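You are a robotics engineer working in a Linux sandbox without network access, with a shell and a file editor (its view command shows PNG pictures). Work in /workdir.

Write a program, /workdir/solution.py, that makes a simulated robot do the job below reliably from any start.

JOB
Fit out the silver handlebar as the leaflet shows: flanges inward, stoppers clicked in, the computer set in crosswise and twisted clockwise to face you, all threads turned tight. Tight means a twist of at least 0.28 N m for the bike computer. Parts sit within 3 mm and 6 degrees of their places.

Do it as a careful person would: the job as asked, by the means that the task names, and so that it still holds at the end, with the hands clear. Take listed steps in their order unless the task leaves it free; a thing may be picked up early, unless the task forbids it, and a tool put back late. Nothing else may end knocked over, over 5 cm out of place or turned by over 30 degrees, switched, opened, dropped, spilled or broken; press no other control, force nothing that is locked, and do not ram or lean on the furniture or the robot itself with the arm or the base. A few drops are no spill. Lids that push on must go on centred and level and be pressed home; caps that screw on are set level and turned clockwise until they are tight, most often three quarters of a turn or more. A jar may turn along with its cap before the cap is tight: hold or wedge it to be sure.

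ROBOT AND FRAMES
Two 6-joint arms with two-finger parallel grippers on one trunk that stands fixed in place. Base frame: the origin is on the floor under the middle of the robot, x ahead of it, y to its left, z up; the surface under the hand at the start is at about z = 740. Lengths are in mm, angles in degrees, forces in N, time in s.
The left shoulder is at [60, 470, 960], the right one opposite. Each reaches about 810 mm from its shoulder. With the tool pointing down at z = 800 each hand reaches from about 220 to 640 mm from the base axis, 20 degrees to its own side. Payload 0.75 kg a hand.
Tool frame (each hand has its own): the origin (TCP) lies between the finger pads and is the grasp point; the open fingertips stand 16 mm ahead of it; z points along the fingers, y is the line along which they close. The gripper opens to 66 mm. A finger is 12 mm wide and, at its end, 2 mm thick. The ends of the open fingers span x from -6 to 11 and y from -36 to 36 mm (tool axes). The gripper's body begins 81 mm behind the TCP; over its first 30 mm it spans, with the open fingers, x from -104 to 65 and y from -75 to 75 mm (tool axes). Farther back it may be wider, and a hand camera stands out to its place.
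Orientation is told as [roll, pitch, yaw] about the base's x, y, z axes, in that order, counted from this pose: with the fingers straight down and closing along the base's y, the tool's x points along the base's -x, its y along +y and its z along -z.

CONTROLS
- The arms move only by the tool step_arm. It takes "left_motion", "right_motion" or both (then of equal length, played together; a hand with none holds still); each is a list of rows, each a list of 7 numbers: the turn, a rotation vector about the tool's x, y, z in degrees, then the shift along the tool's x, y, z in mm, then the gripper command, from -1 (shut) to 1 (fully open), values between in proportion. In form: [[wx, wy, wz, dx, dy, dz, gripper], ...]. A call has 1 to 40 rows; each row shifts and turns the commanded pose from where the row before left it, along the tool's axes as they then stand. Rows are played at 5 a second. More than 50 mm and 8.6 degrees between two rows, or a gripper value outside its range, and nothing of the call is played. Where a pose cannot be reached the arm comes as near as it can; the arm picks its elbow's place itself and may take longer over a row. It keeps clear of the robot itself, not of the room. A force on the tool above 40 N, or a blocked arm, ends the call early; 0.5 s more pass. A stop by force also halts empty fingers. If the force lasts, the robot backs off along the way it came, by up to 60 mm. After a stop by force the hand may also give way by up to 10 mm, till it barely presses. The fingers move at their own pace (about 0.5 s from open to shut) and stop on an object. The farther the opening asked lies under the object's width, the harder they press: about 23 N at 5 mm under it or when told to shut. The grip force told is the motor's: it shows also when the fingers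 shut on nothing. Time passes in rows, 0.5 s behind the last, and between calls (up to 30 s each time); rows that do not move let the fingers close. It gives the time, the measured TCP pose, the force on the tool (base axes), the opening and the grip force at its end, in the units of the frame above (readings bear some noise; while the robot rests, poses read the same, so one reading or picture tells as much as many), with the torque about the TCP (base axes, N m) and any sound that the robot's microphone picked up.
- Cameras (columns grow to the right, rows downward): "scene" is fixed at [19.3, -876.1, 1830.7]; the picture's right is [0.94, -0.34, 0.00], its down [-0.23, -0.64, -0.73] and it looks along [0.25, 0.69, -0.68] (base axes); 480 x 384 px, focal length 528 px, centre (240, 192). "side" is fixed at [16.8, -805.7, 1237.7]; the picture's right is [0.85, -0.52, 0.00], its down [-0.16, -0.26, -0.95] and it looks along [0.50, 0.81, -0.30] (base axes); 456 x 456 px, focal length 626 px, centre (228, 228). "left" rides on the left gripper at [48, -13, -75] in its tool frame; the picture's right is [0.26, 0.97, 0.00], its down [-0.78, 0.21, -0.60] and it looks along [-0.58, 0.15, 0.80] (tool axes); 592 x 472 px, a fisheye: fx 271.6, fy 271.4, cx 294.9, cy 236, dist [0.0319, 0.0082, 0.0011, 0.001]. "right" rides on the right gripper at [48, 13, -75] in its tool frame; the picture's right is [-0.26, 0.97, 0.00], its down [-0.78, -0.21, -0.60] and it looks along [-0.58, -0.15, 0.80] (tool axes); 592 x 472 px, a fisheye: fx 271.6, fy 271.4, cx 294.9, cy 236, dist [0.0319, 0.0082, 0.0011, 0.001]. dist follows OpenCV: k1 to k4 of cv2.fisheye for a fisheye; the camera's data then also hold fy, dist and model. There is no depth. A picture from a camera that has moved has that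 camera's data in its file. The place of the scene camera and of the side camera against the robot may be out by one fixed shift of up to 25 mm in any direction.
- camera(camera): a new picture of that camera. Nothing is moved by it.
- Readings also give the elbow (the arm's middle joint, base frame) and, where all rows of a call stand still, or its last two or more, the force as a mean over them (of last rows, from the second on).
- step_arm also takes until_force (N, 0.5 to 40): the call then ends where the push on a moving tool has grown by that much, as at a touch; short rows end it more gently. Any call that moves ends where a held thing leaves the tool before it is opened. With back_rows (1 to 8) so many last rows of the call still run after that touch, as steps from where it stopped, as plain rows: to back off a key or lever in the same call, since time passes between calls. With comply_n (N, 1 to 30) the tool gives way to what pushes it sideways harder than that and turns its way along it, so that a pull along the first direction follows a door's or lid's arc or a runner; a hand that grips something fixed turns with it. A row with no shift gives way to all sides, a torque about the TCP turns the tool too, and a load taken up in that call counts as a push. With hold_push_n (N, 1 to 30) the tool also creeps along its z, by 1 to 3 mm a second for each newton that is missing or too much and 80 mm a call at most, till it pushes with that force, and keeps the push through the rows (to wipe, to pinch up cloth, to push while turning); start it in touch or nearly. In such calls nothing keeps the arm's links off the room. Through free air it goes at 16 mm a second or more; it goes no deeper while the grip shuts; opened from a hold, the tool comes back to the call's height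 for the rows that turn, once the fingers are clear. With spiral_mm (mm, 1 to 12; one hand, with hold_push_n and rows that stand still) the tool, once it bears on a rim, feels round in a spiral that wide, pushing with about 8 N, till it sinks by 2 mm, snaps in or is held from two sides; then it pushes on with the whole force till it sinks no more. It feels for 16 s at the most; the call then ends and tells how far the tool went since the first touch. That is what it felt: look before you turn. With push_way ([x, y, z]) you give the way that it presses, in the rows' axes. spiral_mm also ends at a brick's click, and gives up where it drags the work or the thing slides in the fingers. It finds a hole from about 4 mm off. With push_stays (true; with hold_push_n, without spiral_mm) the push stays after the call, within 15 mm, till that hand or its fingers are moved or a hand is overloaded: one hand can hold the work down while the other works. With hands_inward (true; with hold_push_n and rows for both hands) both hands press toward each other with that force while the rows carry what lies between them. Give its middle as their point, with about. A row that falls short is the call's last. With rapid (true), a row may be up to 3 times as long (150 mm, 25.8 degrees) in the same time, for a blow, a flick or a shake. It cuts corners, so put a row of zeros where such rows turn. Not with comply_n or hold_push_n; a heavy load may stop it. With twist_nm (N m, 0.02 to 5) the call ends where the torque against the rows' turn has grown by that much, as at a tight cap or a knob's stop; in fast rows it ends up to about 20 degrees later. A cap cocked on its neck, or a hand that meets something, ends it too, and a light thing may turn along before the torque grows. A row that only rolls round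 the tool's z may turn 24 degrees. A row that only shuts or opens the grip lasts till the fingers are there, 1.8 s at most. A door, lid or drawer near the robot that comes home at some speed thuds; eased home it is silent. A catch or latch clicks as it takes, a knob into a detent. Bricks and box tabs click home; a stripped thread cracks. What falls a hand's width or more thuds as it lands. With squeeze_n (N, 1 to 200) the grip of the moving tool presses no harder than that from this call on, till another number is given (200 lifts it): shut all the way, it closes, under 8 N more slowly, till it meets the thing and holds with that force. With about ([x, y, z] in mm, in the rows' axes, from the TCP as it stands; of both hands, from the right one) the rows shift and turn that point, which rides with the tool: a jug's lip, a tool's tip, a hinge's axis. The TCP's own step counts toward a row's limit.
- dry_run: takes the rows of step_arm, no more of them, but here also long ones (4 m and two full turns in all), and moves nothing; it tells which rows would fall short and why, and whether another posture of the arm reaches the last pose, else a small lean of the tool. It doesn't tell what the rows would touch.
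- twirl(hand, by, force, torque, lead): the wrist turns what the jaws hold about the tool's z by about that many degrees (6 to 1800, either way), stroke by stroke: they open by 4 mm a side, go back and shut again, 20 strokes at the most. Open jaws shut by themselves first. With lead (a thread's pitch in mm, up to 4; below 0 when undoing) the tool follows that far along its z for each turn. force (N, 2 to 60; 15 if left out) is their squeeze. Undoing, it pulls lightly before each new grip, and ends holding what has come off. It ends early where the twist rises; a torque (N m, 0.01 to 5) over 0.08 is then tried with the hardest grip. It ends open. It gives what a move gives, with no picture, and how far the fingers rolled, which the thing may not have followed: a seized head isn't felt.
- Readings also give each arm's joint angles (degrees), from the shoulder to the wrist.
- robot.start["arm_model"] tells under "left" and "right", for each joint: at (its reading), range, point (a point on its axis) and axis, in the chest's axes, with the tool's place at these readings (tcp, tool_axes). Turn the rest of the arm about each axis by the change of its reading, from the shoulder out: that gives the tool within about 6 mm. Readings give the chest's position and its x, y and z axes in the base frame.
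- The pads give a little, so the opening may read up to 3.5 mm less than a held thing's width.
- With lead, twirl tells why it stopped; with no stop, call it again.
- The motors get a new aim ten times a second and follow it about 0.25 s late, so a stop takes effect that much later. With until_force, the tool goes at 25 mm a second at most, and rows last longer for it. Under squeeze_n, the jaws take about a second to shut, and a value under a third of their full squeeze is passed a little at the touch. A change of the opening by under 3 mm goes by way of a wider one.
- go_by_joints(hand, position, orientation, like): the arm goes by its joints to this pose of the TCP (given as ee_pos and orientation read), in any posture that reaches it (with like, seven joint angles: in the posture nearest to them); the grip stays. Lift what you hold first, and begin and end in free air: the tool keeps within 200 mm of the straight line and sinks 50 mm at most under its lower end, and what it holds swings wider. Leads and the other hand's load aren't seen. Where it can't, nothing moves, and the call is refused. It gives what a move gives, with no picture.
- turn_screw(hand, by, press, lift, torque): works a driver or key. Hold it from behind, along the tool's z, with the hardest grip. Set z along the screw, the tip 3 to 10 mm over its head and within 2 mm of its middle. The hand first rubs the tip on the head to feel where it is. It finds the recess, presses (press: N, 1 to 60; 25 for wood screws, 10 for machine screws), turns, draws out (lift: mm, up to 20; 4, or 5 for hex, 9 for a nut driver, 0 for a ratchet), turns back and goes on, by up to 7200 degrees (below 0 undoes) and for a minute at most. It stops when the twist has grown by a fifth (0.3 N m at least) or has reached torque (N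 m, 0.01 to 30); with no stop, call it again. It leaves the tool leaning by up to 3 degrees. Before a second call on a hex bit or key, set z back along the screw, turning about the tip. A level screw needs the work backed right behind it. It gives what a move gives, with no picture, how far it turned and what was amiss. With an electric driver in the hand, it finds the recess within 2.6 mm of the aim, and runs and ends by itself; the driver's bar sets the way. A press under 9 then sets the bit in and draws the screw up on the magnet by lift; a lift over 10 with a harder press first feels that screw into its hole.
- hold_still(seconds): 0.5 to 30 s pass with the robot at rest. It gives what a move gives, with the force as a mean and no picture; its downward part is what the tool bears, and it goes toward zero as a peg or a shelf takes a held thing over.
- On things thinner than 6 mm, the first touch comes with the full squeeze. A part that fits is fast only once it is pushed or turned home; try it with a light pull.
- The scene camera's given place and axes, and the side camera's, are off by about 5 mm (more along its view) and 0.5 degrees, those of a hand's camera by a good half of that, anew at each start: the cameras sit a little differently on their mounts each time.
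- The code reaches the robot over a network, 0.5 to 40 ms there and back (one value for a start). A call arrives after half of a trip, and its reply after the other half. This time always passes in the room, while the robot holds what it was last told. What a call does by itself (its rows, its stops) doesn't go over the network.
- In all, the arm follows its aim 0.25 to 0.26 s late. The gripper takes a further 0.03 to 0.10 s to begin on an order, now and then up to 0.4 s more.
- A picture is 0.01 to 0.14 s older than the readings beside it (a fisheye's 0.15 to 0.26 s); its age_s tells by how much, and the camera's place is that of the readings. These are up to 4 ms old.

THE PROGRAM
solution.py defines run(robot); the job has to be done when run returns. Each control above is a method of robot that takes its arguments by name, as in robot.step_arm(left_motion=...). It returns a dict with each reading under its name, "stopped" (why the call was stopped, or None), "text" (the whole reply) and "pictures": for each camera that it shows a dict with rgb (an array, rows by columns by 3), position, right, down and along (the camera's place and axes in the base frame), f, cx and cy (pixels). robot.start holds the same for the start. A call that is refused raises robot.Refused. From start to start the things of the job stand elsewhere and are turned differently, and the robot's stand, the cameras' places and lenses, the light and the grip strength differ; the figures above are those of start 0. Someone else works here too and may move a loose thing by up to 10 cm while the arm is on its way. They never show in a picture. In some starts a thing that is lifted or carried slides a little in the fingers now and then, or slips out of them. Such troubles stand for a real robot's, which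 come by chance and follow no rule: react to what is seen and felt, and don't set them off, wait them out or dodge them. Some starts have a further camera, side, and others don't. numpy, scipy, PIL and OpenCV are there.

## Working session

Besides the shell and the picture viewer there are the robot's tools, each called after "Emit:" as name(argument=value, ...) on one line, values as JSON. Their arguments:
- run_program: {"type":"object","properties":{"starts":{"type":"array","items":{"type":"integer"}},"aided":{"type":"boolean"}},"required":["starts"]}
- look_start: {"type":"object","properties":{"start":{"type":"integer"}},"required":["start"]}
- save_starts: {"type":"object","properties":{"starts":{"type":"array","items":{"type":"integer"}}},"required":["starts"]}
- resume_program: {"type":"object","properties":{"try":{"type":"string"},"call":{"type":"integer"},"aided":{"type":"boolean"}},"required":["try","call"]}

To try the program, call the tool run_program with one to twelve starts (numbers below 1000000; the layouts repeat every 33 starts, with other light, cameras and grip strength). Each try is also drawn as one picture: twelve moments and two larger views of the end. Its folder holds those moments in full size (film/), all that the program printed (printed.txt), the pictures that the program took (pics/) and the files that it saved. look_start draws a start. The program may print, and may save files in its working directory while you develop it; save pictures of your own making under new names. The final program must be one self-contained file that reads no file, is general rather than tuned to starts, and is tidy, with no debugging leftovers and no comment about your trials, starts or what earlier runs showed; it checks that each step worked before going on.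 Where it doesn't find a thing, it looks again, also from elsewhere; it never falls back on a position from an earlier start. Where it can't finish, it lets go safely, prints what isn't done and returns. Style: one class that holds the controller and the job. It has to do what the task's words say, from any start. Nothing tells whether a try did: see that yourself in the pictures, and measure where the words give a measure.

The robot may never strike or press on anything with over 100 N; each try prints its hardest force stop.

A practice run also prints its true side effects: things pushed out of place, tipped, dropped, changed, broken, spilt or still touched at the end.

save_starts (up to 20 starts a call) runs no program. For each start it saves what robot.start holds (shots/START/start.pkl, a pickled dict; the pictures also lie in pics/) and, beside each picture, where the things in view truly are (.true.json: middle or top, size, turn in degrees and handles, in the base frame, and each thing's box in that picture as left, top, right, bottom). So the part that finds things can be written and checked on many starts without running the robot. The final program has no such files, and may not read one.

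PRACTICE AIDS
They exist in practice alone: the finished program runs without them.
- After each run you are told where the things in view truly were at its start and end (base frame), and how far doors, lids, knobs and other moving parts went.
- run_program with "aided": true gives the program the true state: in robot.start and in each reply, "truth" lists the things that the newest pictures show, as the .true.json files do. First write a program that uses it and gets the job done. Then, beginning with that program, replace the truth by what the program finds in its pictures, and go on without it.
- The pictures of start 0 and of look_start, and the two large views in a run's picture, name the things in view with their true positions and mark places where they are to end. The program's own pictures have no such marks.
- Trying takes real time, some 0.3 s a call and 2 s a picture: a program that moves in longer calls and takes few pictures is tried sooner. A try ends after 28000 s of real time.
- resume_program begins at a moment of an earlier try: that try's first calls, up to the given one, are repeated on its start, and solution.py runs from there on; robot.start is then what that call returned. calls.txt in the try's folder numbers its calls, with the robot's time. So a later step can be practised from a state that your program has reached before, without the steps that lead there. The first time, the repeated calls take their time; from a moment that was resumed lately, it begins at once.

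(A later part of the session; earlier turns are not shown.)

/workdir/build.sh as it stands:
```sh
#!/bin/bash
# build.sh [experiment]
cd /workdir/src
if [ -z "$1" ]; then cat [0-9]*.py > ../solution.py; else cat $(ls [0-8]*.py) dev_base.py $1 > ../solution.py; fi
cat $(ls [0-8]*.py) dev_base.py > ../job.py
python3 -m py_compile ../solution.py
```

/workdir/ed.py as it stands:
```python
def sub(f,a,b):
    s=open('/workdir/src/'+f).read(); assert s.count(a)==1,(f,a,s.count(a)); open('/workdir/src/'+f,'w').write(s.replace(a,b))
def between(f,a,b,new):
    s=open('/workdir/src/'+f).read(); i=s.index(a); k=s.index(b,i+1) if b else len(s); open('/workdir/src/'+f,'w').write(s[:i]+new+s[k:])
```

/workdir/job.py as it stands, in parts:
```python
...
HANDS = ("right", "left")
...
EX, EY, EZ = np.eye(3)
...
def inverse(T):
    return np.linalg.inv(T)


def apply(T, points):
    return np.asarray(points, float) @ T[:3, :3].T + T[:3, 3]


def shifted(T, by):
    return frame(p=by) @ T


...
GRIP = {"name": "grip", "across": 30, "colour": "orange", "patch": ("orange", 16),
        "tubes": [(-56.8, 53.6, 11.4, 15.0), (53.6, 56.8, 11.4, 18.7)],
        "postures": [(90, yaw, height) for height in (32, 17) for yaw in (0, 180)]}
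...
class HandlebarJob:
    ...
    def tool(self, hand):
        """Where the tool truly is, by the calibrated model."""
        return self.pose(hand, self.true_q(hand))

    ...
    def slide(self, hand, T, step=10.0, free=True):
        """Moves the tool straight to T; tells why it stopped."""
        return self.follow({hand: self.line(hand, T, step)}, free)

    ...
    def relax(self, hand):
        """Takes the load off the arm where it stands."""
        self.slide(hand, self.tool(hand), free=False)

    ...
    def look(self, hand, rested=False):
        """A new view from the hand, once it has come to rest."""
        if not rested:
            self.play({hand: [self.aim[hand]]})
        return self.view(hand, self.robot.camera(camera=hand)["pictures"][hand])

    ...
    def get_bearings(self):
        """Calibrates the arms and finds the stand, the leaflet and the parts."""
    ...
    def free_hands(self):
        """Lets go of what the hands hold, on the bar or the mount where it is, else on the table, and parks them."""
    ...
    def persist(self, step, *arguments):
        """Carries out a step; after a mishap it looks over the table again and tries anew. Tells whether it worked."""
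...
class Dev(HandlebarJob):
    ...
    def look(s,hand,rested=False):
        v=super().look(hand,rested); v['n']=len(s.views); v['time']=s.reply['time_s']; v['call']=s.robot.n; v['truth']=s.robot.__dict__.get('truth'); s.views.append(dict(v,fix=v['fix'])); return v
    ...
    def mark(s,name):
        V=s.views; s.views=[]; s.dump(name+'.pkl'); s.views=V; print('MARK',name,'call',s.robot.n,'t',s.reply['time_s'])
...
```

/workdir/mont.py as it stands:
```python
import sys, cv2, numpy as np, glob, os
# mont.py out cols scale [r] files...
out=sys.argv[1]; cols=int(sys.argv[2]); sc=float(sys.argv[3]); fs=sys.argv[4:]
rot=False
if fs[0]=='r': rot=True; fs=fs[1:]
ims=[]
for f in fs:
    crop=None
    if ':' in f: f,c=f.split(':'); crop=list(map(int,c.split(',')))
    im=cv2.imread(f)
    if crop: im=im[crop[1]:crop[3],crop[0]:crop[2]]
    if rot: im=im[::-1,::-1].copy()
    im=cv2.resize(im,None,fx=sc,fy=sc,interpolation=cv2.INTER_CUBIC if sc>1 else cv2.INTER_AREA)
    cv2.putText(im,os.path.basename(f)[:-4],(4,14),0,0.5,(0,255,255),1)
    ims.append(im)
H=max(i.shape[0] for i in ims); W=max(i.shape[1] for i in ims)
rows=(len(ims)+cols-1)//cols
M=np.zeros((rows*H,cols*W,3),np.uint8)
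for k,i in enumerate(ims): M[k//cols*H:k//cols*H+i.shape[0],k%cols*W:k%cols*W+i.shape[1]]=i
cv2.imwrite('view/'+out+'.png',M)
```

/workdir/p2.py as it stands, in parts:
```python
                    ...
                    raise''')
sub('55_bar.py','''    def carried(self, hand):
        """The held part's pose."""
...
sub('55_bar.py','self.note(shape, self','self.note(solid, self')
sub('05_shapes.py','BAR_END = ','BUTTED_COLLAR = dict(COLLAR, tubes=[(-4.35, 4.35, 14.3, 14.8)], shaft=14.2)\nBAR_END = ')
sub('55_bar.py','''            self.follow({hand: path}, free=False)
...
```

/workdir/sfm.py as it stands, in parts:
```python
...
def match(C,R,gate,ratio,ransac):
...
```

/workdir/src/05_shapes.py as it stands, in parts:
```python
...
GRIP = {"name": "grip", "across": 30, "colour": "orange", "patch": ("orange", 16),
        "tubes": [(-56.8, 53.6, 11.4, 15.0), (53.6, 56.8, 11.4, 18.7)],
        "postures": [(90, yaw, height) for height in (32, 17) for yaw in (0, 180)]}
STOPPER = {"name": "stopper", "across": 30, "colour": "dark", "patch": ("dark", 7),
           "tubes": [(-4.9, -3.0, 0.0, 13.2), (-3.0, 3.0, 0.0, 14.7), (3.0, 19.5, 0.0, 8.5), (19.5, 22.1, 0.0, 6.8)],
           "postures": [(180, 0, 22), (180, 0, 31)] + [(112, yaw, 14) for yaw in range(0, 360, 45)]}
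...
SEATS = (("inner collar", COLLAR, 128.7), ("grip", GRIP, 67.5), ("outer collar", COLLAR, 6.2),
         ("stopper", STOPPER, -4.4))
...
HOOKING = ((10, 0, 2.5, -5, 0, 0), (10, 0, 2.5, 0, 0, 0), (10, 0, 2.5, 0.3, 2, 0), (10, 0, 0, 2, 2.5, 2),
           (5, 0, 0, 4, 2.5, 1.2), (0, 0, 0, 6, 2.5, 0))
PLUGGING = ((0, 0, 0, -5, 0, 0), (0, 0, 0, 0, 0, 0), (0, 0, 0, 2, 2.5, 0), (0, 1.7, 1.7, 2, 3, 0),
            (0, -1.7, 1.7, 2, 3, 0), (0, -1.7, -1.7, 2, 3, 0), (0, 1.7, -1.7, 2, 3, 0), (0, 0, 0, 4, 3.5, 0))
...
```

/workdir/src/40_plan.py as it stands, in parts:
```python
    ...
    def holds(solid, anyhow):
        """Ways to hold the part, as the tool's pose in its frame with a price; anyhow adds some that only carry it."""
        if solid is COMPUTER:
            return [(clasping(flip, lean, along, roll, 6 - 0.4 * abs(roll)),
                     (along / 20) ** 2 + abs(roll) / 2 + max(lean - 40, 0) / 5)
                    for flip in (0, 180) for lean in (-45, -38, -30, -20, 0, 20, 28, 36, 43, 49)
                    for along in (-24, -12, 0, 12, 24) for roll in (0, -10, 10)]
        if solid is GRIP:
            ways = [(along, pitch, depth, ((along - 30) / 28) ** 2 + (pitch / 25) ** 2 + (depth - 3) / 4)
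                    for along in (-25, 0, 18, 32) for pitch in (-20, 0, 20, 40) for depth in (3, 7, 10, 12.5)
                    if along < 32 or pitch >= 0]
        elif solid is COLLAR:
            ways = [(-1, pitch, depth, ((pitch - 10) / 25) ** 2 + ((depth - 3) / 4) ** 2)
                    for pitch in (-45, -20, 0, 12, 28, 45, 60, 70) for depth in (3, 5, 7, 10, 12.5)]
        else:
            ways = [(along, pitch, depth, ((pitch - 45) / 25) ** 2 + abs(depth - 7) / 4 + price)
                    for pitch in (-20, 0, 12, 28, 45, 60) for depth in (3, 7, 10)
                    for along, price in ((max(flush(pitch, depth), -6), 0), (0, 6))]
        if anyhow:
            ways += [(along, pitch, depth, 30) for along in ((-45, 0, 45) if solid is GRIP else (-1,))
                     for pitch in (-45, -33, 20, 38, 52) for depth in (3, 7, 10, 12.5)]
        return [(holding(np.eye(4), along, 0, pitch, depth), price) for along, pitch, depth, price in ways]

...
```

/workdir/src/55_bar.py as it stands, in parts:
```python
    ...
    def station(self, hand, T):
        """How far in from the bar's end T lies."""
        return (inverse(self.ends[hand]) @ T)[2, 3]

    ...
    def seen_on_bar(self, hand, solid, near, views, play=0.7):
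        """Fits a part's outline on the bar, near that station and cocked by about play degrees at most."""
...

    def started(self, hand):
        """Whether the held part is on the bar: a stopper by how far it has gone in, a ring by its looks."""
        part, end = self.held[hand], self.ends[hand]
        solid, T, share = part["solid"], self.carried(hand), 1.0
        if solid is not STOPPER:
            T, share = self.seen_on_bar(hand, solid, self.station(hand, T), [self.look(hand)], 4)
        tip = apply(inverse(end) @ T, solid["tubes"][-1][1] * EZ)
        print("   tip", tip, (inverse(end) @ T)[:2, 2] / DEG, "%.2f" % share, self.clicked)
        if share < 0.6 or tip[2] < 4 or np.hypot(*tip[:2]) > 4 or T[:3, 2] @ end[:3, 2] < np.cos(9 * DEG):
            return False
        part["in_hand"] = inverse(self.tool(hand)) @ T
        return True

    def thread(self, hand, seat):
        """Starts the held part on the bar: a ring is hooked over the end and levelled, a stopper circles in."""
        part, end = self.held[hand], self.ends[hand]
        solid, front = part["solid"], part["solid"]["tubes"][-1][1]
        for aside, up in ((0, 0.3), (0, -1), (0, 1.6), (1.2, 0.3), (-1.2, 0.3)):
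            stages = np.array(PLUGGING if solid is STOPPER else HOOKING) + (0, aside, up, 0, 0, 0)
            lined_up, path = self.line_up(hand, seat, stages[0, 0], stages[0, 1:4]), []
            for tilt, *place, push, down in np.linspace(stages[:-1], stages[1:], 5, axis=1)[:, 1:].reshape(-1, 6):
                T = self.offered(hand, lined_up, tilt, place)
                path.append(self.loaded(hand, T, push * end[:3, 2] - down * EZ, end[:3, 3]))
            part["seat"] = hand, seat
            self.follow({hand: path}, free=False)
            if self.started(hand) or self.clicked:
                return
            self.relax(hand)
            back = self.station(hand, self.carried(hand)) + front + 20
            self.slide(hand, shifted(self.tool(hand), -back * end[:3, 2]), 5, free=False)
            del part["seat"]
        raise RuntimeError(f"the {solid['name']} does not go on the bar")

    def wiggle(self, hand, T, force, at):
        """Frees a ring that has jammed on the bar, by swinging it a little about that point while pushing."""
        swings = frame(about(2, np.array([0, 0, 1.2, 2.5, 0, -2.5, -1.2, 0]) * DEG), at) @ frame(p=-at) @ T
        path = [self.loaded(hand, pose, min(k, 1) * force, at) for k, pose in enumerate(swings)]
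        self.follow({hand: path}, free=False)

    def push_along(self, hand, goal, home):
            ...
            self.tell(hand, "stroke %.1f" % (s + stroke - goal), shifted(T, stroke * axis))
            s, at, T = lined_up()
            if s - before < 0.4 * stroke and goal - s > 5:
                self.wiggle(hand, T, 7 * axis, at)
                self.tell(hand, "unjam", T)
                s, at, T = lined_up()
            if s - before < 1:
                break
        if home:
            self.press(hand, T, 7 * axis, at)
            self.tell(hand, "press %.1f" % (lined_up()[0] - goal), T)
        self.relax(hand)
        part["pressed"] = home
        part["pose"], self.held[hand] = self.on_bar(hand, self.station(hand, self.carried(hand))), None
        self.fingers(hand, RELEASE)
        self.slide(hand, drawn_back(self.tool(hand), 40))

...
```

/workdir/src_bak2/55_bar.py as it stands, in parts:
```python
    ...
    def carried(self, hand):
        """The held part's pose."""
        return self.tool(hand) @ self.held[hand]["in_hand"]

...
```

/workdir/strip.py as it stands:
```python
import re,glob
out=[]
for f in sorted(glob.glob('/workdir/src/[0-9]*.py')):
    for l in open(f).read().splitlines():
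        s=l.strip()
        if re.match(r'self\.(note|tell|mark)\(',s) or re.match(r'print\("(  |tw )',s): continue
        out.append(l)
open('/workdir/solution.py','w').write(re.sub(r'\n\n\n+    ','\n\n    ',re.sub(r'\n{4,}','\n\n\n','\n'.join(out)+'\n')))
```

```bash
cd /workdir && cat > /tmp/e.py <<'E'
from ed import *
sub('05_shapes.py','(-56.8, 53.6, 11.4, 15.0)','(-56.8, 53.6, 11.4, 15.3)')
between('55_bar.py','    def started(self, hand):','        print("   tip"','''    def entered(self, hand):
        """How far the held part's front has passed the bar's end."""
        return self.station(hand, self.carried(hand)) + self.held[hand]["solid"]["tubes"][-1][1]

    def started(self, hand):
        """Whether the held part is on the bar, by how far the hand has got and, for a ring, also by its looks."""
        part, end = self.held[hand], self.ends[hand]
        solid, T, share = part["solid"], self.carried(hand), 1.0
        if self.entered(hand) < 3:
            return False
        if solid is not STOPPER:
            T, share = self.seen_on_bar(hand, solid, self.station(hand, T), [self.look(hand)], 4)
        tip = apply(inverse(end) @ T, solid["tubes"][-1][1] * EZ)
''')
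sub('55_bar.py','''        solid, front = part["solid"], part["solid"]["tubes"][-1][1]
        for aside, up in ((0, 0.3), (0, -1), (0, 1.6), (1.2, 0.3), (-1.2, 0.3)):
            stages = np.array(PLUGGING if solid is STOPPER else HOOKING) + (0, aside, up, 0, 0, 0)''','''        for aside, up in ((0, 0.3), (0, 1.6), (0, -1), (1.2, 0.3), (-1.2, 0.3)):
            stages = np.array(PLUGGING if part["solid"] is STOPPER else HOOKING) + (0, aside, up, 0, 0, 0)''')
between('55_bar.py','''            if self.started(hand) or self.clicked:''','    def wiggle(','''            print("   entered", apply(inverse(end) @ self.carried(hand), part["solid"]["tubes"][-1][1] * EZ))
            if self.started(hand) or self.clicked:
                return
            self.draw_off(hand)
        raise RuntimeError(f"the {part['solid']['name']} does not go on the bar")

    def draw_off(self, hand):
        """Draws the held part back till it is clear of the bar's end."""
        self.relax(hand)
        self.slide(hand, shifted(self.tool(hand), -(self.entered(hand) + 20) * self.ends[hand][:3, 2]), 5, free=False)
        self.held[hand]["pose"] = None
        del self.held[hand]["seat"]

''')
sub('55_bar.py','''                break
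        if home:
''','''                break
        if goal - s > 5 and self.entered(hand) < 8:
            self.draw_off(hand)
            raise RuntimeError(f"the {part['solid']['name']} sticks at the bar's end")
        if home:
''')
E
PYTHONPATH=.:$PYTHONPATH python3 /tmp/e.py
cat > src/e24.py <<'E'
import builtins, traceback, sys
def print(*a,**k):
    with open('dbg.txt','a') as f: builtins.print(*a,file=f,**k)
    if a and str(a[0]).startswith(('Trouble','Giving','Not done','!')): builtins.print(*a[:3],**k)
class Misser(Dev):
    # the first try of each part is offered 5 mm too low; on the right it is also wrongly taken as started
    def offered(s,hand,lined_up,tilt,place):
        return super().offered(hand,lined_up,tilt,np.add(place,(0,-6 if s.miss else 0,0)))
    def started(s,hand):
        miss,s.miss=s.miss,False
        return True if miss and hand=='right' else super().started(hand)
def run(robot):
    j=Misser(robot)
    try:
        j.get_bearings()
        for hand in HANDS:
            for name,solid,seat in SEATS:
                j.miss=name!='outer collar' or hand=='left'; print('!',name,j.persist(j.fit_part,hand,solid,seat))
        j.free_hands()
    except Exception as e: print('! CRASH',repr(e)[:150],traceback.extract_tb(e.__traceback__)[-1].name)
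    finally: j.mark('end')
E
./build.sh e24.py; rm -f runs/06[2-9]*/pics/*_right.png.none
```

```text
(no output)
```

Emit:
run_program(starts=[330013,12], aided=true)

```text
start 330013: the program ran to its end; ended at 865 s after 644 calls; force stops 0; side effects: none; picture: runs/072_start330013/film.png
truly, at the start (base frame, mm): lock collar middle [271.0, 202.0, 772.0], turned -174.0 degrees; lock collar middle [295.0, 15.0, 772.0], turned 7.0 degrees; flanged grip middle [283.0, 108.0, 772.0], turned 3.0 degrees; lock collar middle [345.0, -232.0, 772.0], turned 175.0 degrees; lock collar middle [334.0, -419.0, 772.0], turned -4.0 degrees; flanged grip middle [340.0, -326.0, 772.0], turned -8.0 degrees; bar end stopper middle [428.0, 297.0, 753.0], turned 151.0 degrees; bar end stopper middle [275.0, -159.0, 753.0], turned -27.0 degrees; bike computer middle [446.0, -284.0, 750.0], turned 22.0 degrees; left grip rest middle [288.0, 71.0, 756.0], turned -83.0 degrees; right grip rest middle [337.0, -363.0, 756.0], turned -94.0 degrees; handlebar leaflet middle [667.0, -101.0, 873.0], turned -93.0 degrees
truly, at the end (base frame, mm): lock collar middle [477.0, 116.0, 865.0], turned 6.0 degrees; lock collar middle [464.0, 238.0, 865.0], turned 22.0 degrees; flanged grip middle [471.0, 177.0, 865.0], turned 6.0 degrees; lock collar middle [477.0, -346.0, 865.0], turned -6.0 degrees; lock collar middle [464.0, -468.0, 865.0], turned 175.0 degrees; flanged grip middle [471.0, -407.0, 865.0], turned -6.0 degrees; bar end stopper middle [464.0, 239.0, 865.0], turned -174.0 degrees; bar end stopper middle [464.0, -469.0, 865.0], turned 174.0 degrees; bike computer middle [446.0, -284.0, 750.0], turned 22.0 degrees; cassette lockring middle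 [298.0, 572.0, 765.0], turned -90.0 degrees; eleven tooth sprocket middle [298.0, 657.0, 766.0], turned -90.0 degrees; right grip rest middle [337.0, -363.0, 756.0], turned -94.0 degrees; finned pad middle [400.0, -661.0, 771.0], turned -90.0 degrees; finned pad middle [400.0, -713.0, 771.0], turned -90.0 degrees; spacer board middle [370.0, 700.0, 754.0], turned -90.0 degrees; pad board middle [400.0, -685.0, 752.0], turned -90.0 degrees
Trouble: the collar sticks at the bar's end.
! inner collar True
Trouble: the grip sticks at the bar's end.
! grip True
! outer collar True
Trouble: the stopper sticks at the bar's end.
! stopper True
! inner collar True
! grip True
! outer collar True
! stopper True

start 12: the program ran to its end; ended at 807 s after 631 calls; force stops 0; side effects: none; picture: runs/072_start12/film.png
truly, at the start (base frame, mm): lock collar middle [457.0, 339.0, 772.0], turned -168.0 degrees; lock collar middle [499.0, 156.0, 772.0], turned 13.0 degrees; flanged grip middle [478.0, 247.0, 772.0], turned 8.0 degrees; lock collar middle [396.0, -120.0, 772.0], turned -173.0 degrees; lock collar middle [423.0, -306.0, 772.0], turned 8.0 degrees; flanged grip middle [410.0, -214.0, 772.0], turned 4.0 degrees; bar end stopper middle [383.0, 53.0, 753.0], turned 12.0 degrees; bar end stopper middle [512.0, -294.0, 753.0], turned -84.0 degrees; bike computer middle [405.0, -43.0, 750.0], turned -169.0 degrees; left grip rest middle [486.0, 211.0, 756.0], turned -77.0 degrees; right grip rest middle [415.0, -251.0, 756.0], turned -82.0 degrees; handlebar leaflet middle [721.0, -152.0, 873.0], turned -90.0 degrees
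truly, at the end (base frame, mm): lock collar middle [577.0, 166.0, 865.0], turned 6.0 degrees; lock collar middle [564.0, 288.0, 865.0], turned 6.0 degrees; flanged grip middle [571.0, 227.0, 865.0], turned 6.0 degrees; lock collar middle [577.0, -296.0, 865.0], turned -6.0 degrees; lock collar middle [564.0, -418.0, 865.0], turned 2.0 degrees; flanged grip middle [571.0, -357.0, 865.0], turned -6.0 degrees; bar end stopper middle [564.0, 289.0, 865.0], turned -174.0 degrees; bar end stopper middle [564.0, -419.0, 865.0], turned 174.0 degrees; bike computer middle [405.0, -43.0, 750.0], turned -169.0 degrees; finned pad middle [500.0, -611.0, 771.0], turned -90.0 degrees; eleven tooth sprocket middle [398.0, 707.0, 766.0], turned -90.0 degrees; finned pad middle [500.0, -663.0, 771.0], turned -90.0 degrees; pad board middle [500.0, -635.0, 752.0], turned -90.0 degrees; right grip rest middle [415.0, -251.0, 756.0], turned -82.0 degrees; sprocket spacer middle [550.0, 678.0, 767.0], turned -90.0 degrees; spacer board middle [470.0, 750.0, 754.0], turned -90.0 degrees
Trouble: the collar sticks at the bar's end.
! inner collar True
Trouble: the grip sticks at the bar's end.
! grip True
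! outer collar True
Trouble: the stopper sticks at the bar's end.
! stopper True
! inner collar True
! grip True
! outer collar True
! stopper True
```

```bash
cd /workdir && for r in 072_start330013 072_start12; do echo == $r; grep "entered\|tip \|Trouble\|^!\|hold grip\|refit grip\|unjam\|STOPPED" runs/$r/dbg.txt | cut -c1-60 | sed 's/unjam.*/unjam/; s/  */ /g' | tr '\n' '|' | sed 's/|!/\n!/g'; echo; done
```

```text
== 072_start330013
 entered [ 0.87 -6.25 0.34]| unjam| unjam| unjam|Trouble: the collar sticks at the bar's end.| entered [-0.27 1.03 10.86]| tip [-0.15 0.44 10.13] [ 1.35 -1.08] 0.89 False
! inner collar True| refit grip 0.94 0.95| refit grip 0.96 0.98| hold grip 0.95 [-0.42 -0.08 0.07] 0| entered [-0.07 -6.03 -0.6 ]| unjam|Trouble: the grip sticks at the bar's end.| refit grip 0.94 0.94| refit grip 0.94 0.97| hold grip 0.94 [-0.06 -0.02 -0.27] 0| entered [-0.15 0.3 12.81]| tip [-0.05 0.48 12.76] [0.64 0.78] 0.84 False| unjam| unjam
! grip True| entered [ 0.06 -0.03 6.29]| tip [-0.02 0.21 7.12] [-0.32 1.14] 0.88 False
! outer collar True| entered [-0.57 -6.25 -0.1 ]| unjam|Trouble: the stopper sticks at the bar's end.| entered [0.37 0.18 8.7 ]| tip [0.37 0.18 8.7 ] [0.43 0.31] 1.00 False
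! stopper True| entered [ 0.66 -9.13 -0.33]| entered [-0.09 0.79 8.3 ]| tip [-0.13 -0.09 7.76] [-0.4 -0.03] 0.96 False
! inner collar True| refit grip 0.94 0.94| refit grip 0.95 0.96| hold grip 0.99 [-0.42 0.58 -0.21] 0| entered [ 1.06 -10.36 0.53]| hold grip 0.99 [0.01 0.19 3.05] 7| entered [-0.02 0.45 9.59]| tip [0.18 0.45 9.43] [0.15 0.36] 0.94 False
! grip True| entered [ 0.51 -7.9 1.18]| entered [0.26 0.91 8.69]| tip [-0.08 -0.14 7.41] [-1.12 -2.66] 0.93 False
! outer collar True| entered [ 2.06 -7.15 0.09]| entered [2.32 0.51 0.49]| entered [-0.19 0.15 8.56]| tip [-0.19 0.15 8.56] [-0.3 0.23] 1.00 False
! stopper True|
== 072_start12
 entered [-0.69 -7.77 -1.12]| unjam|Trouble: the collar sticks at the bar's end.| entered [ 0.51 1. 14.35]| tip [ 0.29 0.53 14.03] [1.21 0.23] 0.99 False
! inner collar True| refit grip 0.92 0.93| refit grip 0.94 0.96| hold grip 0.95 [-0.23 0.23 -0.57] 0| entered [ 0.38 -8.21 -0.32]| unjam|Trouble: the grip sticks at the bar's end.| refit grip 0.93 0.94| refit grip 0.94 0.96| hold grip 0.95 [-0.15 0.22 -0.44] 0| entered [ 0.37 0.55 14.2 ]| tip [ 0.36 0.79 14.16] [0.63 0.58] 0.95 False| unjam| unjam
! grip True| entered [0.63 0.96 8.61]| tip [0.63 0.26 8.09] [ 0.22 -1.03] 1.00 False
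! outer collar True| entered [-0.01 -6.74 -0.93]| unjam|Trouble: the stopper sticks at the bar's end.| entered [ 0.68 0.81 11.25]| tip [ 0.68 0.81 11.25] [0.5 0.42] 1.00 False
! stopper True| entered [-0.18 -9.94 -0.86]| entered [-0.81 1.5 11.34]| tip [-0.54 0.71 10.75] [-0.5 0.37] 1.00 False
! inner collar True| refit grip 0.92 0.95| refit grip 0.92 0.91| hold grip 0.94 [ 0.38 0.23 -0.81] 1| entered [ 2.17 -6.51 -0.42]| hold grip 0.99 [-0.08 0. 0.8 ] 3| entered [-0.35 0.19 8.27]| tip [-0.31 0.42 8.28] [-0.05 0.11] 0.98 False| unjam
! grip True| entered [ 0.22 -11.77 -0.99]| entered [-0.43 1.01 8.85]| tip [-0.43 0.11 8.38] [-0.17 -0.41] 1.00 False
! outer collar True| entered [ 1.35 -5.84 -0.62]| entered [-0.58 0.25 7.56]| tip [-0.58 0.25 7.56] [-0.07 0.14] 1.00 False
! stopper True|
```

```bash
cd /workdir && python3 strip.py && python3 lint.py && cp solution.py final_v3.py && cp -r src src_bak9 && md5sum solution.py && diff final_v2.py final_v3.py; rm -f runs/071*/log.pkl
```

```text
unused top ['run']
classes ['HandlebarJob']
unused members ['__init__']
undefined members set()
plan_relay unused {'in_hand', '_'}
swivel unused {'in_hand'}
no doc ['unit', 'inverse', 'apply', 'shifted', 'run', '__init__']
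long []
['print(f"Trouble: {trouble}.")', 'print(f"Fitted {steps.pop(0)[0]}.")', 'print(f"Giving up: {trouble}.")', 'print(f"Not done: {\', \'.join(step[0] for steps in chains for step in steps)}.")']
blank runs [] 1917
d621d6d8fea60d9700bca849118126ef  solution.py
174c174
<         "tubes": [(-56.8, 53.6, 11.4, 15.0), (53.6, 56.8, 11.4, 18.7)],
---
>         "tubes": [(-56.8, 53.6, 11.4, 15.3), (53.6, 56.8, 11.4, 18.7)],
1417a1418,1421
>     def entered(self, hand):
>         """How far the held part's front has passed the bar's end."""
>         return self.station(hand, self.carried(hand)) + self.held[hand]["solid"]["tubes"][-1][1]
> 
1419c1423
<         """Whether the held part is on the bar: a stopper by how far it has gone in, a ring by its looks."""
---
>         """Whether the held part is on the bar, by how far the hand has got and, for a ring, also by its looks."""
1421a1426,1427
>         if self.entered(hand) < 3:
>             return False
1433,1435c1439,1440
<         solid, front = part["solid"], part["solid"]["tubes"][-1][1]
<         for aside, up in ((0, 0.3), (0, -1), (0, 1.6), (1.2, 0.3), (-1.2, 0.3)):
<             stages = np.array(PLUGGING if solid is STOPPER else HOOKING) + (0, aside, up, 0, 0, 0)
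---
>         for aside, up in ((0, 0.3), (0, 1.6), (0, -1), (1.2, 0.3), (-1.2, 0.3)):
>             stages = np.array(PLUGGING if part["solid"] is STOPPER else HOOKING) + (0, aside, up, 0, 0, 0)
1444,1448c1449,1457
<             self.relax(hand)
<             back = self.station(hand, self.carried(hand)) + front + 20
<             self.slide(hand, shifted(self.tool(hand), -back * end[:3, 2]), 5, free=False)
<             del part["seat"]
<         raise RuntimeError(f"the {solid['name']} does not go on the bar")
---
>             self.draw_off(hand)
>         raise RuntimeError(f"the {part['solid']['name']} does not go on the bar")
> 
>     def draw_off(self, hand):
>         """Draws the held part back till it is clear of the bar's end."""
>         self.relax(hand)
>         self.slide(hand, shifted(self.tool(hand), -(self.entered(hand) + 20) * self.ends[hand][:3, 2]), 5, free=False)
>         self.held[hand]["pose"] = None
>         del self.held[hand]["seat"]
1481a1491,1493
>         if goal - s > 5 and self.entered(hand) < 8:
>             self.draw_off(hand)
>             raise RuntimeError(f"the {part['solid']['name']} sticks at the bar's end")
```

Emit:
run_program(starts=[330003,330007,330009,330011,330019,330030])

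```text
start 330003: the program ran to its end; ended at 596 s after 454 calls; force stops 0; side effects: none; picture: runs/073_start330003/film.png
truly, at the start (base frame, mm): lock collar middle [425.0, 475.0, 772.0], turned 178.0 degrees; lock collar middle [422.0, 287.0, 772.0], turned -1.0 degrees; flanged grip middle [423.0, 380.0, 772.0], turned -5.0 degrees; lock collar middle [361.0, -20.0, 772.0], turned -172.0 degrees; lock collar middle [399.0, -205.0, 772.0], turned -168.0 degrees; flanged grip middle [380.0, -113.0, 772.0], turned -168.0 degrees; bar end stopper middle [318.0, 387.0, 753.0], turned -63.0 degrees; bar end stopper middle [362.0, -248.0, 752.0], turned -51.0 degrees; bike computer middle [325.0, 115.0, 750.0], turned -138.0 degrees; right grip rest middle [387.0, -149.0, 756.0], turned -78.0 degrees; left grip rest middle [422.0, 343.0, 756.0], turned -91.0 degrees; handlebar leaflet middle [671.0, 112.0, 873.0], turned -76.0 degrees
truly, at the end (base frame, mm): lock collar middle [514.0, 438.0, 865.0], turned -174.0 degrees; flanged grip middle [521.0, 377.0, 865.0], turned 6.0 degrees; lock collar middle [527.0, -146.0, 865.0], turned -6.0 degrees; lock collar middle [515.0, -268.0, 865.0], turned -6.0 degrees; flanged grip middle [521.0, -207.0, 865.0], turned -6.0 degrees; bar end stopper middle [514.0, 439.0, 865.0], turned 6.0 degrees; bar end stopper middle [514.0, -269.0, 865.0], turned -6.0 degrees; bike computer middle [618.0, 85.0, 887.0], turned -90.0 degrees; finned pad middle [450.0, -513.0, 771.0], turned -90.0 degrees; finned pad middle [450.0, -461.0, 771.0], turned -90.0 degrees; pad board middle [450.0, -485.0, 752.0], turned -90.0 degrees; left grip rest middle [422.0, 344.0, 756.0], turned -91.0 degrees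; cassette lockring middle [348.0, 772.0, 765.0], turned -90.0 degrees; pin board middle [450.0, -755.0, 754.0], turned -90.0 degrees; sprocket spacer middle [430.0, 792.0, 767.0], turned -90.0 degrees
Fitted the right inner collar.
Fitted the right grip.
Fitted the right outer collar.
Fitted the right stopper.
Fitted the left inner collar.
Fitted the left grip.
Fitted the left outer collar.
Fitted the left stopper.
Fitted the computer.

start 330007: the program ran to its end; ended at 641 s after 459 calls; force stops 0; side effects: none; picture: runs/073_start330007/film.png
truly, at the start (base frame, mm): lock collar middle [451.0, 377.0, 772.0], turned 167.0 degrees; lock collar middle [412.0, 193.0, 772.0], turned -12.0 degrees; flanged grip middle [432.0, 284.0, 772.0], turned -16.0 degrees; lock collar middle [428.0, -105.0, 772.0], turned 174.0 degrees; lock collar middle [414.0, -292.0, 772.0], turned -4.0 degrees; flanged grip middle [421.0, -199.0, 772.0], turned -9.0 degrees; bar end stopper middle [312.0, 390.0, 753.0], turned 116.0 degrees; bar end stopper middle [368.0, -7.0, 753.0], turned -70.0 degrees; bike computer middle [317.0, -180.0, 750.0], turned 180.0 degrees; left grip rest middle [424.0, 248.0, 756.0], turned -102.0 degrees; right grip rest middle [418.0, -236.0, 756.0], turned -94.0 degrees; handlebar leaflet middle [702.0, 146.0, 873.0], turned -99.0 degrees
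truly, at the end (base frame, mm): lock collar middle [527.0, 266.0, 865.0], turned 6.0 degrees; lock collar middle [514.0, 388.0, 865.0], turned -172.0 degrees; flanged grip middle [521.0, 327.0, 865.0], turned 6.0 degrees; lock collar middle [527.0, -196.0, 865.0], turned -6.0 degrees; lock collar middle [514.0, -318.0, 865.0], turned -6.0 degrees; flanged grip middle [521.0, -257.0, 865.0], turned 174.0 degrees; bar end stopper middle [514.0, 389.0, 865.0], turned 6.0 degrees; bar end stopper middle [514.0, -319.0, 865.0], turned 174.0 degrees; bike computer middle [618.0, 35.0, 887.0], turned -91.0 degrees; finned pad middle [450.0, -511.0, 771.0], turned -90.0 degrees; finned pad middle [450.0, -563.0, 771.0], turned -90.0 degrees; pad board middle [450.0, -535.0, 752.0], turned -90.0 degrees; cassette lockring middle [348.0, 722.0, 765.0], turned -90.0 degrees; left grip rest middle [424.0, 248.0, 756.0], turned -102.0 degrees; right grip rest middle [417.0, -236.0, 756.0], turned -94.0 degrees; eleven tooth sprocket middle [348.0, 807.0, 766.0], turned -90.0 degrees
Fitted the right inner collar.
Fitted the right grip.
Fitted the right outer collar.
Fitted the right stopper.
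Fitted the left inner collar.
Fitted the left grip.
Fitted the left outer collar.
Fitted the left stopper.
Fitted the computer.

start 330009: the program ran to its end; ended at 645 s after 486 calls; force stops 0; side effects: none; picture: runs/073_start330009/film.png
truly, at the start (base frame, mm): lock collar middle [421.0, 239.0, 772.0], turned 156.0 degrees; lock collar middle [349.0, 66.0, 772.0], turned -23.0 degrees; flanged grip middle [385.0, 152.0, 772.0], turned -27.0 degrees; lock collar middle [400.0, -158.0, 772.0], turned 179.0 degrees; lock collar middle [400.0, -346.0, 772.0], turned 0.0 degrees; flanged grip middle [400.0, -253.0, 772.0], turned -4.0 degrees; bar end stopper middle [497.0, 60.0, 753.0], turned 2.0 degrees; bar end stopper middle [464.0, -264.0, 753.0], turned -67.0 degrees; bike computer middle [309.0, -197.0, 750.0], turned -154.0 degrees; left grip rest middle [370.0, 118.0, 756.0], turned -113.0 degrees; right grip rest middle [400.0, -290.0, 756.0], turned -90.0 degrees; handlebar leaflet middle [711.0, 7.0, 873.0], turned -100.0 degrees
truly, at the end (base frame, mm): lock collar middle [527.0, 166.0, 865.0], turned 6.0 degrees; lock collar middle [514.0, 289.0, 865.0], turned -176.0 degrees; flanged grip middle [521.0, 227.0, 865.0], turned -174.0 degrees; lock collar middle [527.0, -296.0, 865.0], turned -6.0 degrees; lock collar middle [514.0, -418.0, 865.0], turned 174.0 degrees; flanged grip middle [521.0, -357.0, 865.0], turned 172.0 degrees; bar end stopper middle [514.0, 289.0, 865.0], turned -174.0 degrees; bar end stopper middle [514.0, -419.0, 865.0], turned 174.0 degrees; bike computer middle [618.0, -65.0, 887.0], turned -89.0 degrees; cassette lockring middle [348.0, 622.0, 765.0], turned -90.0 degrees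; finned pad middle [450.0, -611.0, 771.0], turned -90.0 degrees; finned pad middle [450.0, -663.0, 771.0], turned -90.0 degrees; pad board middle [450.0, -635.0, 752.0], turned -90.0 degrees; sprocket spacer middle [500.0, 606.0, 767.0], turned -90.0 degrees; right grip rest middle [399.0, -290.0, 756.0], turned -90.0 degrees; spacer board middle [420.0, 750.0, 754.0], turned -90.0 degrees
Fitted the right inner collar.
Fitted the right grip.
Fitted the right outer collar.
Fitted the right stopper.
Fitted the left inner collar.
Trouble: the grip slipped out of the left hand.
Fitted the left grip.
Fitted the left outer collar.
Fitted the left stopper.
Fitted the computer.

start 330011: the program ran to its end; ended at 589 s after 463 calls; force stops 0; side effects: none; picture: runs/073_start330011/film.png
truly, at the start (base frame, mm): lock collar middle [406.0, 225.0, 772.0], turned 171.0 degrees; lock collar middle [380.0, 39.0, 772.0], turned -8.0 degrees; flanged grip middle [393.0, 131.0, 772.0], turned -12.0 degrees; lock collar middle [440.0, -219.0, 772.0], turned -175.0 degrees; lock collar middle [462.0, -406.0, 772.0], turned 7.0 degrees; flanged grip middle [451.0, -313.0, 772.0], turned 2.0 degrees; bar end stopper middle [464.0, 304.0, 753.0], turned 92.0 degrees; bar end stopper middle [354.0, -349.0, 753.0], turned 9.0 degrees; bike computer middle [367.0, -123.0, 750.0], turned -35.0 degrees; left grip rest middle [388.0, 95.0, 756.0], turned -98.0 degrees
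truly, at the end (base frame, mm): lock collar middle [577.0, 116.0, 865.0], turned 6.0 degrees; lock collar middle [564.0, 238.0, 865.0], turned 6.0 degrees; flanged grip middle [571.0, 177.0, 865.0], turned 6.0 degrees; lock collar middle [577.0, -346.0, 865.0], turned -6.0 degrees; lock collar middle [564.0, -468.0, 865.0], turned -6.0 degrees; flanged grip middle [571.0, -407.0, 865.0], turned -6.0 degrees; bar end stopper middle [564.0, 239.0, 865.0], turned -174.0 degrees; bar end stopper middle [564.0, -469.0, 865.0], turned 174.0 degrees; bike computer middle [668.0, -115.0, 887.0], turned -90.0 degrees; cassette lockring middle [398.0, 572.0, 765.0], turned -90.0 degrees; eleven tooth sprocket middle [398.0, 657.0, 766.0], turned -90.0 degrees; right grip rest middle [455.0, -350.0, 756.0], turned -83.0 degrees; finned pad middle [500.0, -661.0, 771.0], turned -90.0 degrees; twelve tooth sprocket middle [398.0, 742.0, 765.0], turned -90.0 degrees; finned pad middle [500.0, -713.0, 771.0], turned -90.0 degrees; spacer board middle [470.0, 700.0, 754.0], turned -90.0 degrees
Fitted the right inner collar.
Fitted the right grip.
Fitted the right outer collar.
Fitted the right stopper.
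Fitted the left inner collar.
Fitted the left grip.
Fitted the left outer collar.
Fitted the left stopper.
Fitted the computer.

start 330019: the program ran to its end; ended at 617 s after 448 calls; force stops 0; side effects: none; picture: runs/073_start330019/film.png
truly, at the start (base frame, mm): lock collar middle [467.0, 311.0, 772.0], turned -173.0 degrees; lock collar middle [494.0, 125.0, 772.0], turned 8.0 degrees; flanged grip middle [481.0, 217.0, 772.0], turned 4.0 degrees; lock collar middle [400.0, -158.0, 772.0], turned 179.0 degrees; lock collar middle [400.0, -346.0, 772.0], turned 0.0 degrees; flanged grip middle [400.0, -253.0, 772.0], turned -4.0 degrees; bar end stopper middle [317.0, 189.0, 753.0], turned -169.0 degrees; bar end stopper middle [482.0, -383.0, 753.0], turned -11.0 degrees; bike computer middle [311.0, -280.0, 750.0], turned -155.0 degrees; right grip rest middle [400.0, -290.0, 756.0], turned -90.0 degrees; left grip rest middle [486.0, 181.0, 756.0], turned -82.0 degrees
truly, at the end (base frame, mm): lock collar middle [527.0, 166.0, 865.0], turned 6.0 degrees; lock collar middle [514.0, 289.0, 865.0], turned 6.0 degrees; flanged grip middle [521.0, 227.0, 865.0], turned 6.0 degrees; lock collar middle [527.0, -296.0, 865.0], turned -6.0 degrees; lock collar middle [515.0, -418.0, 865.0], turned -6.0 degrees; flanged grip middle [521.0, -357.0, 865.0], turned 174.0 degrees; bar end stopper middle [514.0, 289.0, 865.0], turned 6.0 degrees; bar end stopper middle [514.0, -419.0, 865.0], turned -6.0 degrees; bike computer middle [618.0, -65.0, 887.0], turned -90.0 degrees; finned pad middle [450.0, -611.0, 771.0], turned -90.0 degrees; finned pad middle [450.0, -663.0, 771.0], turned -90.0 degrees; pad board middle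 [450.0, -635.0, 752.0], turned -90.0 degrees; right grip rest middle [399.0, -291.0, 756.0], turned -90.0 degrees; spacer board middle [420.0, 750.0, 754.0], turned -90.0 degrees
Fitted the right inner collar.
Fitted the right grip.
Fitted the right outer collar.
Fitted the right stopper.
Fitted the left inner collar.
Fitted the left grip.
Fitted the left outer collar.
Fitted the left stopper.
Fitted the computer.

start 330030: the program ran to its end; ended at 618 s after 427 calls; force stops 0; side effects: none; picture: runs/073_start330030/film.png
truly, at the start (base frame, mm): lock collar middle [318.0, 324.0, 772.0], turned 174.0 degrees; lock collar middle [304.0, 137.0, 772.0], turned -4.0 degrees; flanged grip middle [311.0, 230.0, 772.0], turned -9.0 degrees; lock collar middle [440.0, -190.0, 772.0], turned 163.0 degrees; lock collar middle [390.0, -371.0, 772.0], turned -16.0 degrees; flanged grip middle [415.0, -281.0, 772.0], turned -20.0 degrees; bar end stopper middle [411.0, 30.0, 761.0], turned 69.0 degrees; bar end stopper middle [273.0, -331.0, 753.0], turned 59.0 degrees; bike computer middle [321.0, -23.0, 750.0], turned 9.0 degrees; left grip rest middle [308.0, 193.0, 756.0], turned -94.0 degrees; handlebar leaflet middle [627.0, 8.0, 873.0], turned -78.0 degrees; right grip rest middle [405.0, -316.0, 756.0], turned -106.0 degrees
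truly, at the end (base frame, mm): lock collar middle [477.0, 216.0, 865.0], turned 6.0 degrees; lock collar middle [464.0, 338.0, 865.0], turned -174.0 degrees; flanged grip middle [471.0, 277.0, 865.0], turned -174.0 degrees; lock collar middle [477.0, -246.0, 865.0], turned -6.0 degrees; lock collar middle [464.0, -368.0, 865.0], turned 174.0 degrees; flanged grip middle [471.0, -307.0, 865.0], turned 174.0 degrees; bar end stopper middle [464.0, 339.0, 865.0], turned -174.0 degrees; bar end stopper middle [464.0, -369.0, 865.0], turned 174.0 degrees; bike computer middle [568.0, -15.0, 887.0], turned -90.0 degrees; finned pad middle [400.0, -561.0, 771.0], turned -90.0 degrees; finned pad middle [400.0, -613.0, 771.0], turned -90.0 degrees; pad board middle [400.0, -585.0, 752.0], turned -90.0 degrees; cassette lockring middle [298.0, 672.0, 765.0], turned -90.0 degrees; right grip rest middle [404.0, -316.0, 756.0], turned -106.0 degrees; eleven tooth sprocket middle [298.0, 757.0, 766.0], turned -90.0 degrees; left grip rest middle [307.0, 193.0, 756.0], turned -95.0 degrees
Fitted the right inner collar.
Fitted the right grip.
Fitted the right outer collar.
Fitted the right stopper.
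Fitted the left inner collar.
Fitted the left grip.
Fitted the left outer collar.
Fitted the left stopper.
Fitted the computer.
```

```bash
cd /workdir && grep -H "slipped" runs/*/printed.txt | sed 's/runs.//; s/.printed.txt:Trouble: the//; s/slipped out of the//' | tr '\n' ';'; echo; grep -h -B3 "slipped" runs/0[45]*/dbg.txt | cut -c1-200 | grep -v "^--" | tail -40; R=runs/073_start330009; ls $R/pics | grep left.png | sed 's/_left.png//' | tr '\n' ' '; echo;  ls runs/073_start330003/pics | grep left.png | sed 's/_left.png//' | tr '\n' ' '
```

```text
039_start0 computer  left hand.;044_start50 grip  right hand.;045_start50 grip  left hand.;046_start50 collar  left hand.;046_start84 grip  left hand.;047_start8 grip  right hand.;048_start10 grip  right hand.;052_start1034 grip  left hand.;052_start1034 grip  left hand.;055_start2562/printed.txt:! CRASH RuntimeError('the computer  right hand') check_loads;059_start83121 computer  right hand.;060_start808080 computer  right hand.;061_start330000 collar  left hand.;062_start10/printed.txt:! grip the grip  right hand;063_start16 collar  right hand.;063_start16 grip  right hand.;063_start16 stopper  right hand.;063_start17 collar  right hand.;063_start17 collar  left hand.;063_start18 grip  right hand.;063_start18 stopper  right hand.;063_start20 collar  right hand.;063_start20 collar  left hand.;063_start24 collar  right hand.;063_start24 grip  left hand.;063_start24 collar  left hand.;070_start330024 grip  left hand.;070_start330029 grip  left hand.;070_start330029 grip  left hand.;073_start330009 grip  left hand.;
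  refit grip 0.95 0.98
  at #107 [ 0.4   0.34 -0.19  0.01 -0.15 -0.06] F [2.1, 0.9, -3.0] w 45.8
  STOPPED 110 stopped in row 6 (right hand): the held thing left the tool; the commanded pose is now the measured one
Trouble: the grip slipped out of the right hand.
  refit grip 0.93 0.93
  refit grip 0.91 0.91
  at #272 [ 0.7  -0.77  0.85 -0.3  -0.09 -0.1 ] F [-0.2, -1.1, 1.1] w 46.4
Trouble: the grip slipped out of the left hand.
  refit collar 0.98 0.98
  refit collar 0.93 0.97
  at #228 [ 0.3  -0.11 -0.42  0.22  0.12 -0.11] F [0.5, -1.7, 1.5] w 46.0
Trouble: the collar slipped out of the left hand.
  refit grip 0.93 0.93
  refit grip 0.94 0.96
  at #250 [ 0.07  0.13 -0.18  0.2  -0.04  0.05] F [0.5, 0.0, 0.4] w 46.7
Trouble: the grip slipped out of the left hand.
  refit grip 0.90 0.88
  at #208 [-0.05  0.36 -0.19 -0.02 -0.41  0.32] F [-3.8, -2.3, 1.9] w 46.1
  STOPPED 211 stopped in row 6 (right hand): the held thing left the tool; the commanded pose is now the measured one
Trouble: the grip slipped out of the right hand.
  refit grip 0.93 0.89
  at #141 [ 1.41  0.51  0.01  0.24 -0.11  0.2 ] F [3.4, 2.2, -1.0] w 46.0
  STOPPED 144 stopped in row 6 (right hand): the held thing left the tool; the commanded pose is now the measured one
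Trouble: the grip slipped out of the right hand.
  refit grip 0.96 0.95
  at #261 [ 0.04 -0.16 -0.31 -0.1  -0.09 -0.06] F [0.5, -0.3, 1.5] w 45.8
  STOPPED 265 stopped in row 10 (left hand): the held thing left the tool; the commanded pose is now the measured one
Trouble: the grip slipped out of the left hand.
  refit grip 0.90 0.93
  refit grip 0.91 0.97
  at #315 [ 0.51 -0.48  0.63  0.02 -0.02 -0.14] F [-2.7, 0.4, 2.0] w 45.7
Trouble: the grip slipped out of the left hand.
  socket right [618.8  -11.7  882.24] 0.0
  over 20 #436 [ 1.03  0.9   4.03  0.59 -0.39 -0.3 ] F [1.2, 0.4, -1.8] w 46.3
  STOPPED 443 stopped in row 1 (right hand): the held thing left the tool; the commanded pose is now the measured one
! CRASH RuntimeError('the computer slipped out of the right hand') check_loads
000 004 009 013 018 022 027 031 036 040 045 226 229 232 237 240 250 260 271 284 287 290 303 307 311 315 319 323 328 332 336 340 345 348 358 364 378 382 385 392 403 408 417 421 424 434 445 453 
000 004 009 013 018 022 027 031 036 040 045 232 235 239 242 245 255 261 271 282 285 288 298 307 324 327 330 338 347 352 363 366 369 376 384 392 396 399 402 405 414 419 428 437 446 452 473 497 
```

```bash
cd /workdir && cat > t60.py <<'E'
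import re,glob,collections,numpy as np
S=collections.defaultdict(list); np.set_printoptions(precision=1,suppress=True,linewidth=200)
for f in sorted(glob.glob('runs/*/dbg.txt')):
    if int(f[5:8])<44 or f[5:8] in ('062','063','064'): continue
    first=False
    for l in open(f):
        if l.startswith('  at '): first=True
        m=re.match(r'  hold (\w+) ([\d.]+) \[(.*?)\] (\d+)',l)
        if m and first: first=False; S[m[1]].append((f[5:-8],np.array(m[3].split(),float),int(m[4])))
for n,v in S.items():
    print(n,len(v),'moved in the fingers:',*[f'{r} {d} {a}deg;' for r,d,a in v if np.linalg.norm(d)>4 or a>7])
E
python3 t60.py; R=runs/073_start330003/pics; python3 mont.py a 3 0.8 r $R/282_left.png $R/324_left.png $R/392_left.png
```

```text
collar 218 moved in the fingers: 046_start69 [-0.   0.4 -5.6] 1deg; 051_start167 [-2.7  0.1 -3.1] 1deg; 068_start660024 [ 1.2  0.1 -7.2] 7deg;
grip 111 moved in the fingers:
stopper 99 moved in the fingers: 044_start50 [-4.   0.2  1.9] 4deg; 046_start69 [ 2.   0.6 -3.7] 4deg; 051_start124 [-3.   0.4  3. ] 5deg; 053_start2568 [-3.5  0.2  5.2] 4deg; 068_start660024 [2.7 0.4 3.3] 0deg;
computer 64 moved in the fingers: 045_start50 [-0.4 -0.7  0.7] 8deg; 051_start167 [-2.1  0.4  4.3] 2deg; 052_start1023 [-0.7  1.7  0.6] 9deg; 054_start1023 [ 0.1  1.6 -0. ] 10deg;
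```

View /workdir/view/a.png

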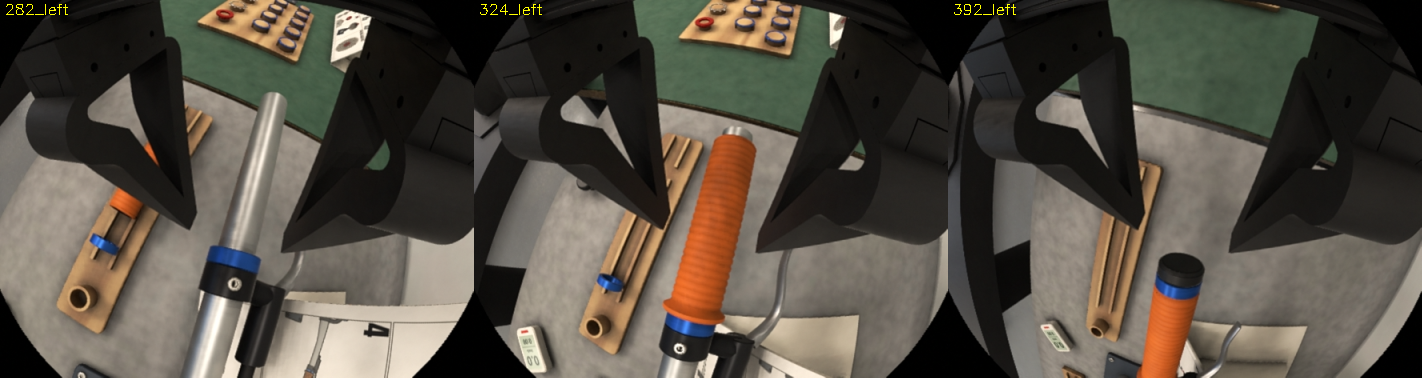

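```bash
cd /workdir && cat > /tmp/e.py <<'E'
from ed import *
sub('40_plan.py','((along - 30) / 28) ** 2 + (pitch / 25)','(along / 16) ** 2 + (pitch / 25)')
E
PYTHONPATH=.:$PYTHONPATH python3 /tmp/e.py
cat > src/e25.py <<'E'
import builtins, traceback, sys
def print(*a,**k):
    with open('dbg.txt','a') as f: builtins.print(*a,file=f,**k)
    if a and str(a[0]).startswith(('Trouble','Giving','Not done','!')): builtins.print(*a[:3],**k)
class D2(Dev):
    def thread(s,hand,seat):
        p=s.held[hand]
        if p['solid'] is GRIP: print('  grasp',inverse(p['in_hand'])[:3,3],p['in_hand'][:3,2])
        super().thread(hand,seat)
def run(robot):
    j=D2(robot)
    try:
        j.get_bearings(); ok=[]
        for hand,n in zip(HANDS,(4,2)):
            for name,solid,seat in SEATS[:n]: ok.append(j.persist(j.fit_part,hand,solid,seat))
        print('!',ok)
    except Exception as e: print('! CRASH',repr(e)[:150],traceback.extract_tb(e.__traceback__)[-1].name)
    finally: j.mark('end')
E
./build.sh e25.py
```

```text
(no output)
```

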